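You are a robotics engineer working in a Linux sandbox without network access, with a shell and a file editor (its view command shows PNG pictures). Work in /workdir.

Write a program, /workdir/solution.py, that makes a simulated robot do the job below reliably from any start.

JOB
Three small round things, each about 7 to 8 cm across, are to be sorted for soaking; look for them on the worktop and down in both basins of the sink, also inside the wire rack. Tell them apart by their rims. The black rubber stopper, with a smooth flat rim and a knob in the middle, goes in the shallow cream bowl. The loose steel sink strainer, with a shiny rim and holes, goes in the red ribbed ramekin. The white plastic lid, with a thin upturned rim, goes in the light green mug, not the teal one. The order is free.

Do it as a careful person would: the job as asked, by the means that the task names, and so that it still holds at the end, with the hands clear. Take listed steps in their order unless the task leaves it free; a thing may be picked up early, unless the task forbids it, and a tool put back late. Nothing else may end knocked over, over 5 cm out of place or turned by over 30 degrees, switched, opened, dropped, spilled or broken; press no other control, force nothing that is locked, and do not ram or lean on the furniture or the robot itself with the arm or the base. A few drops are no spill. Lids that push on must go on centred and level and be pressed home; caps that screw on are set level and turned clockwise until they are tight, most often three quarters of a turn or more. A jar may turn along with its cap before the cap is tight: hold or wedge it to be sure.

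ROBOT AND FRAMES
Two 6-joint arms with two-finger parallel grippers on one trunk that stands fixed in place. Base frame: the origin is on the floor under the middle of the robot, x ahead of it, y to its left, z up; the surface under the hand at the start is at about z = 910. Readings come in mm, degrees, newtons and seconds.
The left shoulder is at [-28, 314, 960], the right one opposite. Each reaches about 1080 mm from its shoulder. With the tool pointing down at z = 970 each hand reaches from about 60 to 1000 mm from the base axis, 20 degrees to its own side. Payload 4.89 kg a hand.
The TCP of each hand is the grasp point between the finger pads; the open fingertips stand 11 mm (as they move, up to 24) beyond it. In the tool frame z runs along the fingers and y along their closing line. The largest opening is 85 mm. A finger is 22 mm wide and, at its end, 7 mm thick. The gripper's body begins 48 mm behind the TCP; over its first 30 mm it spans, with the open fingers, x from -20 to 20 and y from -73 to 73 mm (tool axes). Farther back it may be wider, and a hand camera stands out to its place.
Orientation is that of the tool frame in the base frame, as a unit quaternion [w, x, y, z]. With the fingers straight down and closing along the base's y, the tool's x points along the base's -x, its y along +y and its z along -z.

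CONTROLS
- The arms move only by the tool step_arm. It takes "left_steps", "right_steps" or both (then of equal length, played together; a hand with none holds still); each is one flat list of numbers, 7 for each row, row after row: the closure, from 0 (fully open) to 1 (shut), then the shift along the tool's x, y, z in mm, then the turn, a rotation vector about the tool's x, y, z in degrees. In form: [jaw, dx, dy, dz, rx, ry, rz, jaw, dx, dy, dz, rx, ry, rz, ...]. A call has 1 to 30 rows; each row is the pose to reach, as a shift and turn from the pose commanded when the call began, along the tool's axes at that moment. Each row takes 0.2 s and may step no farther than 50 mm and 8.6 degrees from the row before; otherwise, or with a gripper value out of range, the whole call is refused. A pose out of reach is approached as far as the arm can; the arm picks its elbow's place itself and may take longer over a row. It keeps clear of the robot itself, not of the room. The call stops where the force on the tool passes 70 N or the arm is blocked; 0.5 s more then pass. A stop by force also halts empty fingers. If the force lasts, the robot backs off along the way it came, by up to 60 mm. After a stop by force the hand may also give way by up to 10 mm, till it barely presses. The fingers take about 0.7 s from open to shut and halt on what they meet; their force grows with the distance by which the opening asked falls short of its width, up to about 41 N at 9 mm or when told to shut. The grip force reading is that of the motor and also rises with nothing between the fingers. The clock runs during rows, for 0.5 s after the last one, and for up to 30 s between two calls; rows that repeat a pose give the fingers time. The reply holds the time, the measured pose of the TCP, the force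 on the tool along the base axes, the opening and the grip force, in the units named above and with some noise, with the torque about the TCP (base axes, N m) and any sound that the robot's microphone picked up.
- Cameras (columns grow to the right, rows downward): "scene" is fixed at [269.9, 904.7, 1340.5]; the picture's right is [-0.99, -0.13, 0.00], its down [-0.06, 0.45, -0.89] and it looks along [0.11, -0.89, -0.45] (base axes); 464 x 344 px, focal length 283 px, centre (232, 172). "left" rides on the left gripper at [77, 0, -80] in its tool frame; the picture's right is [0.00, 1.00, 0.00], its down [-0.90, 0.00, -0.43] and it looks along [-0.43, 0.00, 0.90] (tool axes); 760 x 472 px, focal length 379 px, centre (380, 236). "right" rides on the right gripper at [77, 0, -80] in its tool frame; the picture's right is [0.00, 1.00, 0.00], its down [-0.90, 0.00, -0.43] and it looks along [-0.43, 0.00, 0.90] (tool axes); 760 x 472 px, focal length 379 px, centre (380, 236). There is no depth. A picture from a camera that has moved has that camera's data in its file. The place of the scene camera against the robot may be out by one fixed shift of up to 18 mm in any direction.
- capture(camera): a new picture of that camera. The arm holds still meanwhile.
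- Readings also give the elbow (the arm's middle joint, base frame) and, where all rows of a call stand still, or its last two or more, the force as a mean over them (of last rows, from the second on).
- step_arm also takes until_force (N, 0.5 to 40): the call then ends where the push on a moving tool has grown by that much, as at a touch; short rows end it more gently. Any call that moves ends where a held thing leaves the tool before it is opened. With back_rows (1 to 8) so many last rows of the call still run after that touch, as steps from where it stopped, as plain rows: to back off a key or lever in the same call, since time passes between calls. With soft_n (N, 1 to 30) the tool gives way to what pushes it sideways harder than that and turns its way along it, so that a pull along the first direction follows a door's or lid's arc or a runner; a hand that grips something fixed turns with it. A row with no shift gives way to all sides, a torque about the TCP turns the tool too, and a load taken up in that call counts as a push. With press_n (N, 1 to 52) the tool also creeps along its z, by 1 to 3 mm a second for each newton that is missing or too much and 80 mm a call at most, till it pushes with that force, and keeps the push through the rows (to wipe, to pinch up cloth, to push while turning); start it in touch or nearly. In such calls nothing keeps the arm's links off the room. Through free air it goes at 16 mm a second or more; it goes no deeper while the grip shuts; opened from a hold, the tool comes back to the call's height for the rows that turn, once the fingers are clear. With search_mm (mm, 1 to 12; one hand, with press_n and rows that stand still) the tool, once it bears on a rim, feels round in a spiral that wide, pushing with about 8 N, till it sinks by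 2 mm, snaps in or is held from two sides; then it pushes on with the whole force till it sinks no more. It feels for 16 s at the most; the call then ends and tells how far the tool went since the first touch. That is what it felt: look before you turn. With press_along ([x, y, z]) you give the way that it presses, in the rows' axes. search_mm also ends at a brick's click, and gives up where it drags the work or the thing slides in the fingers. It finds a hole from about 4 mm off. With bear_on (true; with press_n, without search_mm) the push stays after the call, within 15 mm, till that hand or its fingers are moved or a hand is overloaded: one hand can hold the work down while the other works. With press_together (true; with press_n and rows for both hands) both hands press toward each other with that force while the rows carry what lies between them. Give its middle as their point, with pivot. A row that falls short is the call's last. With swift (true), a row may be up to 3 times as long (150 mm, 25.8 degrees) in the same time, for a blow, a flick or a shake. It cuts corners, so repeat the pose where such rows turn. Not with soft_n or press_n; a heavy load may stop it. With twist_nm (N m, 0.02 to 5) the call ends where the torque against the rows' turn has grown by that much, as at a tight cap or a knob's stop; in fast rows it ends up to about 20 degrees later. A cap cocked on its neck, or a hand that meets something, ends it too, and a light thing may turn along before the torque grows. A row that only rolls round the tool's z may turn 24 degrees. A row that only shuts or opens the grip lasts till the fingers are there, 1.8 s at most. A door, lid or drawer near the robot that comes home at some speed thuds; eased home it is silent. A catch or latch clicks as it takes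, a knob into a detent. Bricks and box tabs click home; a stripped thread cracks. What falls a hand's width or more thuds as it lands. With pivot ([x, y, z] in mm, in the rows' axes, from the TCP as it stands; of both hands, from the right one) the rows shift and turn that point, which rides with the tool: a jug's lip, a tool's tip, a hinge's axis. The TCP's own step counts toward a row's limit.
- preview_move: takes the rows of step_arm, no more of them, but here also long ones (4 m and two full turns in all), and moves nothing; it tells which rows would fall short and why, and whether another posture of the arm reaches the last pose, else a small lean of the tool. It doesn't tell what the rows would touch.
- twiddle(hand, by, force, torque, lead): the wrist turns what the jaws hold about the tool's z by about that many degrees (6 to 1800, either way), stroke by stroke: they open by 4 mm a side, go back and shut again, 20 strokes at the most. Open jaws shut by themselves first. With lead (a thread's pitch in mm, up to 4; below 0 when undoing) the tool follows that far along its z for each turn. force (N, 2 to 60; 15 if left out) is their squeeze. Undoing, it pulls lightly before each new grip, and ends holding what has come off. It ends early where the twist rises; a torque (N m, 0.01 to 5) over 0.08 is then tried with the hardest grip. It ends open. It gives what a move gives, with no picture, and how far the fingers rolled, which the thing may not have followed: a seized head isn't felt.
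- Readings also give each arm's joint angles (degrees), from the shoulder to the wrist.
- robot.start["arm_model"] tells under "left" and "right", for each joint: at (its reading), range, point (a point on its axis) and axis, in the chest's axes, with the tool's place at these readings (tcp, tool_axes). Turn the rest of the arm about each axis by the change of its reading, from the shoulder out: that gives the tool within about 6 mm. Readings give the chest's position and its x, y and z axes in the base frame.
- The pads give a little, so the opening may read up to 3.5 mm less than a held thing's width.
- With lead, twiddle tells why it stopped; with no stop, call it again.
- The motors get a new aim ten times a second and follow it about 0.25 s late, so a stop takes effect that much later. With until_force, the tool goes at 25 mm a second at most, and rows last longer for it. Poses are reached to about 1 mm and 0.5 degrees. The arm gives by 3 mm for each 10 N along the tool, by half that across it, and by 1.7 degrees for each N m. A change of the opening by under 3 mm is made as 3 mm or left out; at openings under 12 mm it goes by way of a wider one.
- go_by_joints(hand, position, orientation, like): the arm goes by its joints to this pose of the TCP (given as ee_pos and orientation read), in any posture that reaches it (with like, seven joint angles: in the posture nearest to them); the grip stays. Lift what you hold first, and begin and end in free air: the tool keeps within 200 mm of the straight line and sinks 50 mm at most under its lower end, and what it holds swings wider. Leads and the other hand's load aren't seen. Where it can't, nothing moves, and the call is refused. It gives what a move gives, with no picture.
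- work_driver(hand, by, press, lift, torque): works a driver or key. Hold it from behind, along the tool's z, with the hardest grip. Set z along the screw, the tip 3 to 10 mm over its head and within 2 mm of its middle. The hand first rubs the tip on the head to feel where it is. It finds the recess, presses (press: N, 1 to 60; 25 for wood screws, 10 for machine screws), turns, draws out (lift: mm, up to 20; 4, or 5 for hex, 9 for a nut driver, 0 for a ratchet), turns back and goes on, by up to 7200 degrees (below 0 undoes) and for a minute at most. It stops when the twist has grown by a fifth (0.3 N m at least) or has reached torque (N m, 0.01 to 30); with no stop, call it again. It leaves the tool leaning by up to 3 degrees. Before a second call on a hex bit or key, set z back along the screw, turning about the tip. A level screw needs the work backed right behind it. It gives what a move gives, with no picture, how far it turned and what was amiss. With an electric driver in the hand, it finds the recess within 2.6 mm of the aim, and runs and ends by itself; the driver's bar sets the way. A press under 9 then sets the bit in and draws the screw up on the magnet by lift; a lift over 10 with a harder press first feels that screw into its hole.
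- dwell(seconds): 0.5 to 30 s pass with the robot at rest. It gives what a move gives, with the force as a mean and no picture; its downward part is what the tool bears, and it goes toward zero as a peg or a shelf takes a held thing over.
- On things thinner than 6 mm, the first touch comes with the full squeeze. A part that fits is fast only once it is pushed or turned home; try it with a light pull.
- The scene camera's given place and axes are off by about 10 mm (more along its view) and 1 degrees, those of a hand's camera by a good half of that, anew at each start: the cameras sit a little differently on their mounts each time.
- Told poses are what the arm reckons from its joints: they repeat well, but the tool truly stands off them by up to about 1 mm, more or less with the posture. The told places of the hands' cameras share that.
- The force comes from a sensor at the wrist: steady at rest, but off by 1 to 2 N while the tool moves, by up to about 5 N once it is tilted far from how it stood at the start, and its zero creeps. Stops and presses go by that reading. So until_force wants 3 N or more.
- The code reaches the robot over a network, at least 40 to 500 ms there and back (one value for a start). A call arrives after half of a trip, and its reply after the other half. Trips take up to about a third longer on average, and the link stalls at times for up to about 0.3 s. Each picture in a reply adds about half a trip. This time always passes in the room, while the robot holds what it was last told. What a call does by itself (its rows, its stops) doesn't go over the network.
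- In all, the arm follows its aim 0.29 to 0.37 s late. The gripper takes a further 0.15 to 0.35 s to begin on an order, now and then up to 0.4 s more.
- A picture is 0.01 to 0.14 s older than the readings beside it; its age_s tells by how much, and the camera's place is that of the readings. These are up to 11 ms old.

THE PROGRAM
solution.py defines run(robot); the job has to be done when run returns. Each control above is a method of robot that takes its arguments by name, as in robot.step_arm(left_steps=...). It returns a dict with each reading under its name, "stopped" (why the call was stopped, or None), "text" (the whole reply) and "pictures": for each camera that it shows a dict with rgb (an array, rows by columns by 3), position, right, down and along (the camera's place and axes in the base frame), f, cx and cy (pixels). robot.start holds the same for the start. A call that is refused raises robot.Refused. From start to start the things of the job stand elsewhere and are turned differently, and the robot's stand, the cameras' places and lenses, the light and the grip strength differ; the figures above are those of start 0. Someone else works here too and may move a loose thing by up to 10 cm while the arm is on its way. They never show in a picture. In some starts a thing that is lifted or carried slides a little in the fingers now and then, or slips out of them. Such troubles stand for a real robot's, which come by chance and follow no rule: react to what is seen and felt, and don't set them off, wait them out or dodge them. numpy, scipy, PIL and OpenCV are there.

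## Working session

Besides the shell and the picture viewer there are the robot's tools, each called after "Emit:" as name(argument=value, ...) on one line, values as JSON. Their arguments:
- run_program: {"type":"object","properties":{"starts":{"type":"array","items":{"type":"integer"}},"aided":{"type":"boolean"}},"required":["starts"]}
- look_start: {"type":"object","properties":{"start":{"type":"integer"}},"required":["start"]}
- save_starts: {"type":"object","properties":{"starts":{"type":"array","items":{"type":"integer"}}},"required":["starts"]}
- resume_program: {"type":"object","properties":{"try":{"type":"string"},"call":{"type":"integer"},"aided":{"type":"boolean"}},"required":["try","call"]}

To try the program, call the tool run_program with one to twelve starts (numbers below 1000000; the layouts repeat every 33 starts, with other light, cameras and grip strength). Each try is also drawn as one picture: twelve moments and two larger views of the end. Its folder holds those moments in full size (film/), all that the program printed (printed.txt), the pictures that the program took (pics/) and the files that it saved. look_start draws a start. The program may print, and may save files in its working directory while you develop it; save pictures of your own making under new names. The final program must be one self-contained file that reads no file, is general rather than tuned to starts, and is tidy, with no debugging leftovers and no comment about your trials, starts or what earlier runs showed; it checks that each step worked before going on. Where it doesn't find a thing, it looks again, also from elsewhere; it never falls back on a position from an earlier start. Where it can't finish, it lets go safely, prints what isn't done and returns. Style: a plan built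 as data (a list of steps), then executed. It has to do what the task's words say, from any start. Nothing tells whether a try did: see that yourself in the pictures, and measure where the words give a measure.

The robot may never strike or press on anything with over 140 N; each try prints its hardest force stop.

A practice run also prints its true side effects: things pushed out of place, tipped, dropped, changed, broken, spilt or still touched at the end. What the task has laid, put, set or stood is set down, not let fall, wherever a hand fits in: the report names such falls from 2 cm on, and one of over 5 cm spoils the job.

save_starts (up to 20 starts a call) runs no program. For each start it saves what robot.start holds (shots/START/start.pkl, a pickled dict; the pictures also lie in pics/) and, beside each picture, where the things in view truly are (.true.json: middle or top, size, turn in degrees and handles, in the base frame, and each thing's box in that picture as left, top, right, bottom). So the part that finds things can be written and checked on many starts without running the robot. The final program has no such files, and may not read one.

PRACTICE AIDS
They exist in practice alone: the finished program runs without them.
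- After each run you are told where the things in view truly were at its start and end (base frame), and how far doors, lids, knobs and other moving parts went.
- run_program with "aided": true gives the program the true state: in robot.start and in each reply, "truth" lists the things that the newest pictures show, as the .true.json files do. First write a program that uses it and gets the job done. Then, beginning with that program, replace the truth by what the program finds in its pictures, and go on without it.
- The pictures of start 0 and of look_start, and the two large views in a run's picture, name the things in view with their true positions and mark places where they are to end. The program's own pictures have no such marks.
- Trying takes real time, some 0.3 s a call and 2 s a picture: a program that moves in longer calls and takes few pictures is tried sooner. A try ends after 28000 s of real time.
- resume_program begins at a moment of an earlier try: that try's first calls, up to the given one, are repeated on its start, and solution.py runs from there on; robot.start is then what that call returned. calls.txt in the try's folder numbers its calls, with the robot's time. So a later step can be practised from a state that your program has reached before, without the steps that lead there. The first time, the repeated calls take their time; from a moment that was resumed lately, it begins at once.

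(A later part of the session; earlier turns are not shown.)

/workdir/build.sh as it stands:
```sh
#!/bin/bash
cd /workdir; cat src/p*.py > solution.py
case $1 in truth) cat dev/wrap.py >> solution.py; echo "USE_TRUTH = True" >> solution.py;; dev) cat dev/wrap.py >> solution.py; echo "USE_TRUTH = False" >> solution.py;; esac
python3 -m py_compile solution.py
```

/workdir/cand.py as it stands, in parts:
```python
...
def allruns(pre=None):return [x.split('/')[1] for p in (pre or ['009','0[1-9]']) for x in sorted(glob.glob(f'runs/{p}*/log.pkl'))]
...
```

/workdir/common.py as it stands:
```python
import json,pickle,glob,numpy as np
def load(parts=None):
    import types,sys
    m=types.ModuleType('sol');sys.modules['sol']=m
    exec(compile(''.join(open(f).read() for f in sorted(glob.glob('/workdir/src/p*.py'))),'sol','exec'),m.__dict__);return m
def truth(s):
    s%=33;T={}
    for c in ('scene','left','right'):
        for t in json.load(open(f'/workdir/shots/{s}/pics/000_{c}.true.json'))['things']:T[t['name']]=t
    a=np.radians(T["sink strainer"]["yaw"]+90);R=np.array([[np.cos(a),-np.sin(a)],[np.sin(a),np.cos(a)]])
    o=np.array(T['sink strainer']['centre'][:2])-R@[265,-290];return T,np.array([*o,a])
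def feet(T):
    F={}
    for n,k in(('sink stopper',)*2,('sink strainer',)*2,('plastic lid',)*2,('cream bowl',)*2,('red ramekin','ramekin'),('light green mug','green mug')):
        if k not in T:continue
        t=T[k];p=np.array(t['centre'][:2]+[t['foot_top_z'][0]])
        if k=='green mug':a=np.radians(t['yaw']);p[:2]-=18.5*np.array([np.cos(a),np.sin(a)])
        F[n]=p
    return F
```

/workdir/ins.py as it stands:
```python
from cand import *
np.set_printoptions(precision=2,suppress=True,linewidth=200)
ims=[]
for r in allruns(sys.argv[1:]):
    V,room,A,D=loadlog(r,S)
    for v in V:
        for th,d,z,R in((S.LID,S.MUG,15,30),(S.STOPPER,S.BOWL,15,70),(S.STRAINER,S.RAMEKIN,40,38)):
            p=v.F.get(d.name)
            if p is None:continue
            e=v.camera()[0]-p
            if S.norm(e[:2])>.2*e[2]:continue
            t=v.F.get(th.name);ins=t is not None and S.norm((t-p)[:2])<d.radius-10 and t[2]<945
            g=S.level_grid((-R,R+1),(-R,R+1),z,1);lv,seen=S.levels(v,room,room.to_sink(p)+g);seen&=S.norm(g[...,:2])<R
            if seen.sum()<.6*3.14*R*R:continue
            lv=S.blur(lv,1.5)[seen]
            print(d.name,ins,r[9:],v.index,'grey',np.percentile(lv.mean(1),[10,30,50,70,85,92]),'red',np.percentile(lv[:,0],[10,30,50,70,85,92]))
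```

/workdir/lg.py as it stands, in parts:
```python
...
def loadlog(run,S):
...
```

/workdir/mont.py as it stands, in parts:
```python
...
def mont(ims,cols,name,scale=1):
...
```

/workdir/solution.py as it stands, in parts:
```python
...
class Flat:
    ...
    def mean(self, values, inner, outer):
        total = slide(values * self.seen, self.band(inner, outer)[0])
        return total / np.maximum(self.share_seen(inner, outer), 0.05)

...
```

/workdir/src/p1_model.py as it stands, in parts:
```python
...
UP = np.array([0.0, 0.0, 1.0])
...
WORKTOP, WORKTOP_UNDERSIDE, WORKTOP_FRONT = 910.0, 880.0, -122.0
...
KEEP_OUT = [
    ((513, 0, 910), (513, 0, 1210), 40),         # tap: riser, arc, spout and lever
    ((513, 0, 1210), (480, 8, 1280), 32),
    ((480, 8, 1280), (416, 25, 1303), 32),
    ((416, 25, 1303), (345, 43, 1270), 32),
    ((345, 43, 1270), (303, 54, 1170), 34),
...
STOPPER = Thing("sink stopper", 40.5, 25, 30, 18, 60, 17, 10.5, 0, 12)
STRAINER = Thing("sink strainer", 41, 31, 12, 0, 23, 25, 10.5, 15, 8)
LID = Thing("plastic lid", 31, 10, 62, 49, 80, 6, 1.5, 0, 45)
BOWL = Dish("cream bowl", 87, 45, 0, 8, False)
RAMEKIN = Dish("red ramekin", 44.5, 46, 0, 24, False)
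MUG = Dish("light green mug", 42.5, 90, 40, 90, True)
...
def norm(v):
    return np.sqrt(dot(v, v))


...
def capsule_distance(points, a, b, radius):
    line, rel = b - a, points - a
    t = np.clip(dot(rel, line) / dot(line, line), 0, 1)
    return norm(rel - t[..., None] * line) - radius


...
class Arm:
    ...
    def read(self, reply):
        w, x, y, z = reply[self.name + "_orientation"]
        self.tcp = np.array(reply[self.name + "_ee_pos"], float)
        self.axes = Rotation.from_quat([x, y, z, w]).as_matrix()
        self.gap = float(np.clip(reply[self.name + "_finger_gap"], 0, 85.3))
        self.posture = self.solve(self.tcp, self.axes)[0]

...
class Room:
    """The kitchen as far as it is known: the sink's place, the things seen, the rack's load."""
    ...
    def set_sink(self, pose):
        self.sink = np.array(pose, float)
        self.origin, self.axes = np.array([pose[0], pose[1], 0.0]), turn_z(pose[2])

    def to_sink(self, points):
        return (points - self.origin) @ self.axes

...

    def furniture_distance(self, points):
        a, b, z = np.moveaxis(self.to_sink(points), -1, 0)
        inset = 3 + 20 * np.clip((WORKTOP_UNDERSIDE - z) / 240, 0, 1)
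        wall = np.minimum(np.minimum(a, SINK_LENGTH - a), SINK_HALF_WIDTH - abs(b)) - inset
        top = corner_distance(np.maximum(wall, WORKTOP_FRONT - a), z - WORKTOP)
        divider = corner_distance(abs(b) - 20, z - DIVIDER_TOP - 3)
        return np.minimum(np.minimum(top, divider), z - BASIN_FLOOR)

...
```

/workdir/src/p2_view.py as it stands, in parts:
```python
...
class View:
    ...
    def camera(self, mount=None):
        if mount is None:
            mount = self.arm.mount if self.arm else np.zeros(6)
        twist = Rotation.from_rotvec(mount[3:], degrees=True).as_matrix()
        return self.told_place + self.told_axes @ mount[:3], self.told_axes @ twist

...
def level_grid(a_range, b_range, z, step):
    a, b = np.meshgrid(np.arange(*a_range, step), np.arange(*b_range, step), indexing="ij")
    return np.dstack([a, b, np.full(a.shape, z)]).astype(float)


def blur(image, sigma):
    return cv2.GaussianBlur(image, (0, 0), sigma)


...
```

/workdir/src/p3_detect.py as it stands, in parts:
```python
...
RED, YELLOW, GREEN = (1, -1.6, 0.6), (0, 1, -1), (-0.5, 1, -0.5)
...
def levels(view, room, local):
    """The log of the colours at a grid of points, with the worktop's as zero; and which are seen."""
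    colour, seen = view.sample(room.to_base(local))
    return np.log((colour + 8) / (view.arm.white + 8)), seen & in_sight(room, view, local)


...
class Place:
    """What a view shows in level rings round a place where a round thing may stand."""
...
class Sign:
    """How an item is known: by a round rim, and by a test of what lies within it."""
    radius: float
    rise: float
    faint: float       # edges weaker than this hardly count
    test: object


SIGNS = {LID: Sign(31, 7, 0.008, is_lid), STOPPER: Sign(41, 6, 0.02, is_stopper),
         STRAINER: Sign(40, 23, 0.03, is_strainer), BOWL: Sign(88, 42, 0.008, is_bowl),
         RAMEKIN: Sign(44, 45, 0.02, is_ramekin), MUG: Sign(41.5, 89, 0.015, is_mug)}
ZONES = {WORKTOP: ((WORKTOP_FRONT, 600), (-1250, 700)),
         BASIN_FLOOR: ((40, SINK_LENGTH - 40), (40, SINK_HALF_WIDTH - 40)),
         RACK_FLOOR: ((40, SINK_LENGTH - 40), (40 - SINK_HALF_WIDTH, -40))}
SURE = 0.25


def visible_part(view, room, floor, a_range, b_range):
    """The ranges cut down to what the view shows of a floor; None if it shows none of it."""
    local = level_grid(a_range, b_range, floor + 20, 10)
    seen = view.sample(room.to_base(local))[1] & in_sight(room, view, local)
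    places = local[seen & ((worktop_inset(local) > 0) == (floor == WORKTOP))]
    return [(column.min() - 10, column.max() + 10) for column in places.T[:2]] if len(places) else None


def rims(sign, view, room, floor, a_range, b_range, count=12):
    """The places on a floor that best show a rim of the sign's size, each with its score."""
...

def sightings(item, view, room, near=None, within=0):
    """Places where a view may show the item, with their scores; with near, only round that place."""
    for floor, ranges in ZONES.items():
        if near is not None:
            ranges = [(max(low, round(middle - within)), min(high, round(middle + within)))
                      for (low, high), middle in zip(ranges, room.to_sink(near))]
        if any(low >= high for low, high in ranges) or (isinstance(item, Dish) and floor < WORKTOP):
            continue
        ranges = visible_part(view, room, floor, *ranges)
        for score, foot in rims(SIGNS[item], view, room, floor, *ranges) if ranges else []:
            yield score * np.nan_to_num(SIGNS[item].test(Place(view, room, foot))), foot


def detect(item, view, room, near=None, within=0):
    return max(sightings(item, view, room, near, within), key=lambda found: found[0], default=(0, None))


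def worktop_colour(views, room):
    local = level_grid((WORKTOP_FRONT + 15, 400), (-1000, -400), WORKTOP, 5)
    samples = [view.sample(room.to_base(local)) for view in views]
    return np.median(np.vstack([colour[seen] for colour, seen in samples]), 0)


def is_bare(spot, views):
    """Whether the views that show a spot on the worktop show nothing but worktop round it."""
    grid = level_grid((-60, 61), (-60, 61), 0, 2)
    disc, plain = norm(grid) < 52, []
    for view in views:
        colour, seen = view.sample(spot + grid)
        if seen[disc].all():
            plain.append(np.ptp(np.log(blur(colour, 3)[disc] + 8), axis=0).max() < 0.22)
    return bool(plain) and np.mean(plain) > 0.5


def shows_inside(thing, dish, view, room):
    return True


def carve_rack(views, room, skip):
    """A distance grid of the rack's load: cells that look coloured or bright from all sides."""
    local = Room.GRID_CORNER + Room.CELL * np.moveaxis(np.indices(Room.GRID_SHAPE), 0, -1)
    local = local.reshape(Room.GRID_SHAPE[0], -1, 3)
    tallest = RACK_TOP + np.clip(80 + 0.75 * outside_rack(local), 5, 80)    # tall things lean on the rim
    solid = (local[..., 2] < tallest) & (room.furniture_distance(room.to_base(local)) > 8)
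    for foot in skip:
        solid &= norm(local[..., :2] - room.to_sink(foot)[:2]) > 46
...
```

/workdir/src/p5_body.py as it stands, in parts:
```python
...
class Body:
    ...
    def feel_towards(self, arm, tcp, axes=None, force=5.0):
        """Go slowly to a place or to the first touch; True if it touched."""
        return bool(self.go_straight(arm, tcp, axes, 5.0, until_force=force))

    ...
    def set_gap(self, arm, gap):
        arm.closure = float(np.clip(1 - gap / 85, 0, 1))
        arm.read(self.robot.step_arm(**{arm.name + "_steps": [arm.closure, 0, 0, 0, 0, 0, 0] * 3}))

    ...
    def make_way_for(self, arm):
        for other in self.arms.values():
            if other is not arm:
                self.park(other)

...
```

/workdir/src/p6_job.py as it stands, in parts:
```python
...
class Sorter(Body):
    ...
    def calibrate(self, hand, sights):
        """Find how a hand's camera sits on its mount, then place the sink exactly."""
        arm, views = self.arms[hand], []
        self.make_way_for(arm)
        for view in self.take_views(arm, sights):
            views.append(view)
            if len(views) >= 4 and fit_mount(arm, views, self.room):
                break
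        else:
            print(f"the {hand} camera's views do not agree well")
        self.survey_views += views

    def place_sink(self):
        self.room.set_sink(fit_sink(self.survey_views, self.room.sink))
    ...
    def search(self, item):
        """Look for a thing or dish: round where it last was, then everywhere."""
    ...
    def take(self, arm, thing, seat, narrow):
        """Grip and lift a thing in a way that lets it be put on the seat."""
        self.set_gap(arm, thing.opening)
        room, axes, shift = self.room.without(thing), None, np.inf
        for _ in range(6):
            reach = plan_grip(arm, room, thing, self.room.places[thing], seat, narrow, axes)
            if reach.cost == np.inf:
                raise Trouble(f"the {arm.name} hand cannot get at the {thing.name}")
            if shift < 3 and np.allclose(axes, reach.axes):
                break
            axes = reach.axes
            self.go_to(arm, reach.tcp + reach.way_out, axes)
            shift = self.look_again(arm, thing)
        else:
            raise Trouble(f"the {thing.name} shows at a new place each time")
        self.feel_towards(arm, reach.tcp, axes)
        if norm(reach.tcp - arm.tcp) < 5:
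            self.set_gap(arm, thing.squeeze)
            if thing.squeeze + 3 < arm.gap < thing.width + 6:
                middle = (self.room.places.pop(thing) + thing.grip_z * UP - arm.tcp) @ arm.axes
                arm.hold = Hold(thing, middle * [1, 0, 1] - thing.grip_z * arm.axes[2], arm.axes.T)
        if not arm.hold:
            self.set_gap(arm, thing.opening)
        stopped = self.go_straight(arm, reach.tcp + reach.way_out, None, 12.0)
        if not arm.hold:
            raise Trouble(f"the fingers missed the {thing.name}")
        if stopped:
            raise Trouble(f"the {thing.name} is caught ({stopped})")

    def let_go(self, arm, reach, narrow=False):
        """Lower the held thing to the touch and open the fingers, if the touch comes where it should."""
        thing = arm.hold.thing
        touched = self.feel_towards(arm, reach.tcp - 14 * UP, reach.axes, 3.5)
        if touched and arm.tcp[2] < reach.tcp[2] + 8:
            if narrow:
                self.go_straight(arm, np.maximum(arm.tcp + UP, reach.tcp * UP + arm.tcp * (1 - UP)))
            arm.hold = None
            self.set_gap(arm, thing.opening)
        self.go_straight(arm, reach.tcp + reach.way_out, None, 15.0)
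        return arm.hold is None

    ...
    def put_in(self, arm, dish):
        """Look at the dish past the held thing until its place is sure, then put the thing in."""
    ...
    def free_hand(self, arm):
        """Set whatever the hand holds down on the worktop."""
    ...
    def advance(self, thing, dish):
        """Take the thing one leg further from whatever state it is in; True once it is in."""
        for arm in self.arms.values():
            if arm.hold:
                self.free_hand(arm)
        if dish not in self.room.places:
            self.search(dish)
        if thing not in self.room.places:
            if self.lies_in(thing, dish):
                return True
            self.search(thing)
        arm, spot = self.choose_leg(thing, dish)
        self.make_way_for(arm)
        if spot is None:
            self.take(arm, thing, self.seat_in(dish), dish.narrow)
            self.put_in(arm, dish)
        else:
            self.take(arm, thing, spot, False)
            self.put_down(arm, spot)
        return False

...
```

```bash
cd /workdir && python3 - <<'E'
s=open('src/p3_detect.py').read()
s=s.replace('''def shows_inside(thing, dish, view, room):
    return True
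''','''def shows_inside(thing, dish, view, room):
    """Whether a view from above shows the thing in the dish: black, or pale on the mug's dark floor."""
    reach = dish.radius - 5
    grid = level_grid((-reach, reach), (-reach, reach), dish.height, 1)
    level, seen = levels(view, room, room.to_sink(room.places[dish]) + grid)
    level = blur(level, 1.5)
    patch = (level[..., 0] > -1.95) & (level @ GREEN < 0.35) if thing is LID else level.mean(-1) < -1.55
    patch = ndimage.binary_opening(patch & seen & (norm(grid[..., :2]) < reach), iterations=3)
    outlines = cv2.findContours(patch.astype(np.uint8), cv2.RETR_EXTERNAL, cv2.CHAIN_APPROX_NONE)[0]
    return any(cv2.minEnclosingCircle(outline)[1] > 17 for outline in outlines)
''')
s=s.replace('''    test: object


SIGNS = {LID: Sign(31, 7, 0.008, is_lid), STOPPER: Sign(41, 6, 0.02, is_stopper),
         STRAINER: Sign(40, 23, 0.03, is_strainer), BOWL: Sign(88, 42, 0.008, is_bowl),
         RAMEKIN: Sign(44, 45, 0.02, is_ramekin), MUG: Sign(41.5, 89, 0.015, is_mug)}
''','''    test: object
    least: float       # the score that it takes to be sure


SIGNS = {LID: Sign(31, 7, 0.008, is_lid, 0.45), STOPPER: Sign(41, 6, 0.02, is_stopper, 0.42),
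         STRAINER: Sign(40, 23, 0.03, is_strainer, 0.27), BOWL: Sign(88, 42, 0.008, is_bowl, 0.35),
         RAMEKIN: Sign(44, 45, 0.02, is_ramekin, 0.3), MUG: Sign(41.5, 89, 0.015, is_mug, 0.36)}
''').replace("SURE = 0.25\n","")
a,b=s.index('def sightings'),s.index('def worktop_colour')
s=s[:a]+'''def detect(item, view, room, near=None, within=0):
    """The best score for the item in a view, and its foot.

    With near, only places round it count, and that place itself is believed more readily.
    """
    best = 0.0, None
    for floor, ranges in ZONES.items():
        if near is not None:
            ranges = [(max(low, round(middle - within)), min(high, round(middle + within)))
                      for (low, high), middle in zip(ranges, room.to_sink(near))]
        if any(low >= high for low, high in ranges) or (isinstance(item, Dish) and floor < WORKTOP):
            continue
        ranges = visible_part(view, room, floor, *ranges)
        for score, foot in rims(SIGNS[item], view, room, floor, *ranges) if ranges else []:
            if near is not None and norm(foot - near) < 10:
                score *= 1.7
            if score > best[0] and not room.kept_out(foot + 10 * UP):
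                score *= np.nan_to_num(SIGNS[item].test(Place(view, room, foot)))
                best = max(best, (score, foot), key=lambda found: found[0])
    return best


'''+s[b:]
open('src/p3_detect.py','w').write(s)

s=open('src/p1_model.py').read()
s=s.replace('''    def furniture_distance(self, points):''','''    def kept_out(self, point):
        local = self.to_sink(point)
        return any(capsule_distance(local, np.array(a), np.array(b), radius) < -20 for a, b, radius in KEEP_OUT)

    def furniture_distance(self, points):''')
open('src/p1_model.py','w').write(s)

s=open('src/p6_job.py').read()
s=s.replace('''            print(f"the {hand} camera's views do not agree well")
''','''            print(f"the {hand} camera's views do not agree well")
        if views:
            arm.white = worktop_colour(views, self.room)
''')
s=s.replace('''        self.feel_towards(arm, reach.tcp, axes)
        if norm(reach.tcp - arm.tcp) < 5:
            self.set_gap(arm, thing.squeeze)
            if thing.squeeze + 3 < arm.gap < thing.width + 6:
                middle = (self.room.places.pop(thing) + thing.grip_z * UP - arm.tcp) @ arm.axes
''','''        self.feel_towards(arm, reach.tcp, axes)
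        if norm(reach.tcp - arm.tcp) < 12:
            self.set_gap(arm, thing.squeeze)
            if thing.squeeze + 3 < arm.gap < thing.width + 6:
                middle = (self.room.places.pop(thing) + thing.grip_z * UP - arm.tcp) @ arm.axes
''')
s=s.replace("if touched and arm.tcp[2] < reach.tcp[2] + 8:","if touched and arm.tcp[2] < reach.tcp[2] + (6 if narrow else 17):")
s=s.replace('''        for arm in self.arms.values():
            if arm.hold:
                self.free_hand(arm)
        if dish not in self.room.places:
            self.search(dish)
        if thing not in self.room.places:
''','''        carrier = next((arm for arm in self.arms.values() if arm.hold), None)
        if dish not in self.room.places:
            self.search(dish)
            if carrier and carrier.hold.thing is thing:
                self.make_way_for(carrier)
                self.put_in(carrier, dish)
        if carrier and carrier.hold:
            self.free_hand(carrier)
        if thing not in self.room.places:
''')
open('src/p6_job.py','w').write(s)
s=open('ins.py').read()
s=s[:s.index("            g=S.level")]+"            room.places[d]=p;print(d.name,ins,S.shows_inside(th,d,v,room),r[9:],v.index)\n"
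open('ins.py','w').write(s)
E
python3 ins.py | sort | awk '{$NF="";$(NF-1)="";print}' | uniq -c; ./build.sh dev; grep -n "KEEP_OUT" -A0 src/*.py; python3 - <<'E'
import sys;sys.path.insert(0,'/workdir')
from common import *
S=load()
for s in range(33):
    T,sk=truth(s);r=S.Room([]);r.set_sink(sk)
    for k,p in feet(T).items():
        l=r.to_sink(p+[0,0,10]);d=min(S.capsule_distance(l,np.array(a),np.array(b),rad) for a,b,rad in S.KEEP_OUT)
        if d<60:print(s,k,l.round(),round(d))
E
```

```text
      3 cream bowl False False  
      8 cream bowl True True  
      5 light green mug False False  
      1 light green mug True False  
      9 light green mug True True  
      5 red ramekin False False  
     10 red ramekin True True  
src/p1_model.py:26:KEEP_OUT = [
--
src/p1_model.py:368:        return any(capsule_distance(local, np.array(a), np.array(b), radius) < -20 for a, b, radius in KEEP_OUT)
--
src/p1_model.py:399:        capsules = [(self.to_base(a), self.to_base(b), radius) for a, b, radius in KEEP_OUT]
```

```bash
cd /workdir && python3 ins.py | grep "True False"; cat > ins2.py <<'E'
from cand import *
ims=[]
for r in allruns(sys.argv[1:]):
    V,room,A,D=loadlog(r,S)
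    for v in V:
        d=S.MUG;p=v.F.get(d.name)
        if p is None:continue
        e=v.camera()[0]-p
        if S.norm(e[:2])>.2*e[2]:continue
        g=S.level_grid((-38,38),(-38,38),90,1);lv,seen=S.levels(v,room,room.to_sink(p)+g);lv=S.blur(lv,1.5)
        if seen.mean()<.6:continue
        im=(np.exp(lv*.6)*300).clip(0,255).astype(np.uint8);m=(lv[...,0]>-1.95)*200;g=(lv@S.GREEN<.35)*200;room.places[d]=p
        ims.append(lab(cv2.resize(np.hstack([im,np.dstack([m,g,0*m]).astype(np.uint8)]),None,fx=2,fy=2),f'{r[9:]}:{v.index} {S.shows_inside(S.LID,d,v,room)}'))
mont(ims[:48],6,'v/a.png')
E
python3 ins2.py
```

```text
light green mug True False 0 17
```

View /workdir/v/a.png

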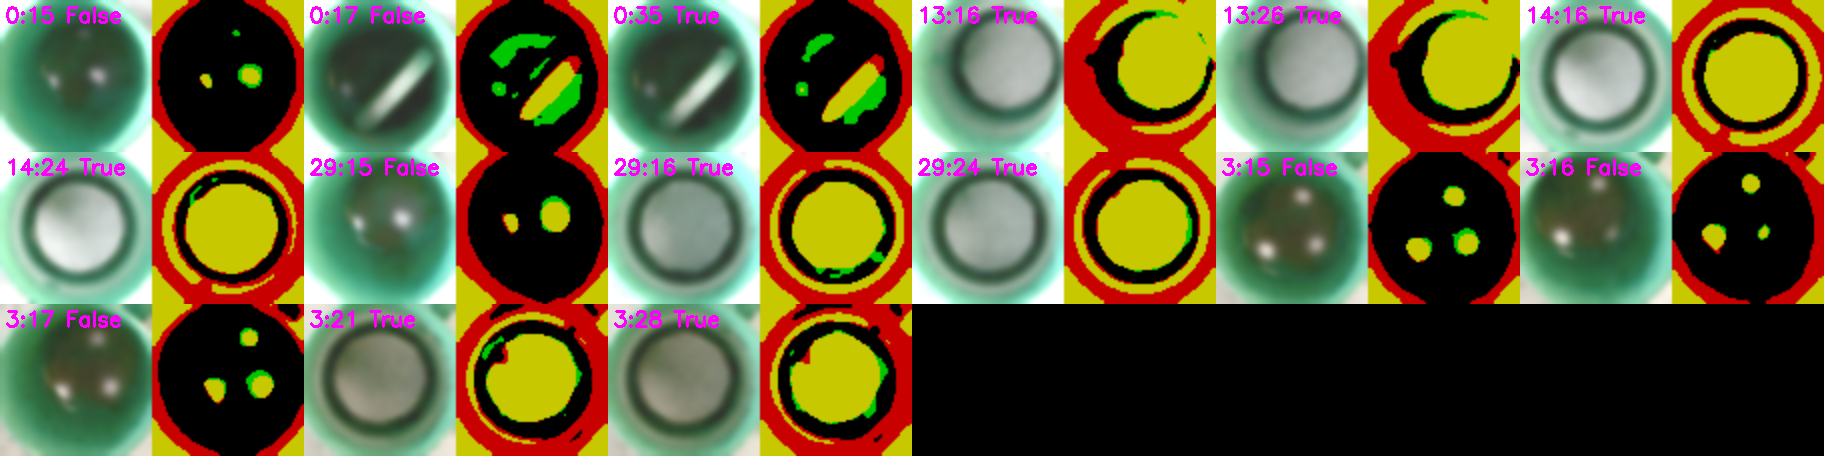

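```bash
cd /workdir && sed -i 's/(level\[..., 0\] > -1.95) \& (level @ GREEN < 0.35)/(level[..., 0] > -1.85) \& (level @ GREEN < 0.55)/; s/< reach), iterations=3)/< reach), iterations=2)/; s/cv2.minEnclosingCircle(outline)\[1\] > 17/cv2.minEnclosingCircle(outline)[1] > 18/' src/p3_detect.py && python3 ins.py | sort | awk '{$NF="";$(NF-1)="";print}' | uniq -c; ./build.sh dev
```

```text
      3 cream bowl False False  
      8 cream bowl True True  
      5 light green mug False False  
     10 light green mug True True  
      5 red ramekin False False  
     10 red ramekin True True  
```

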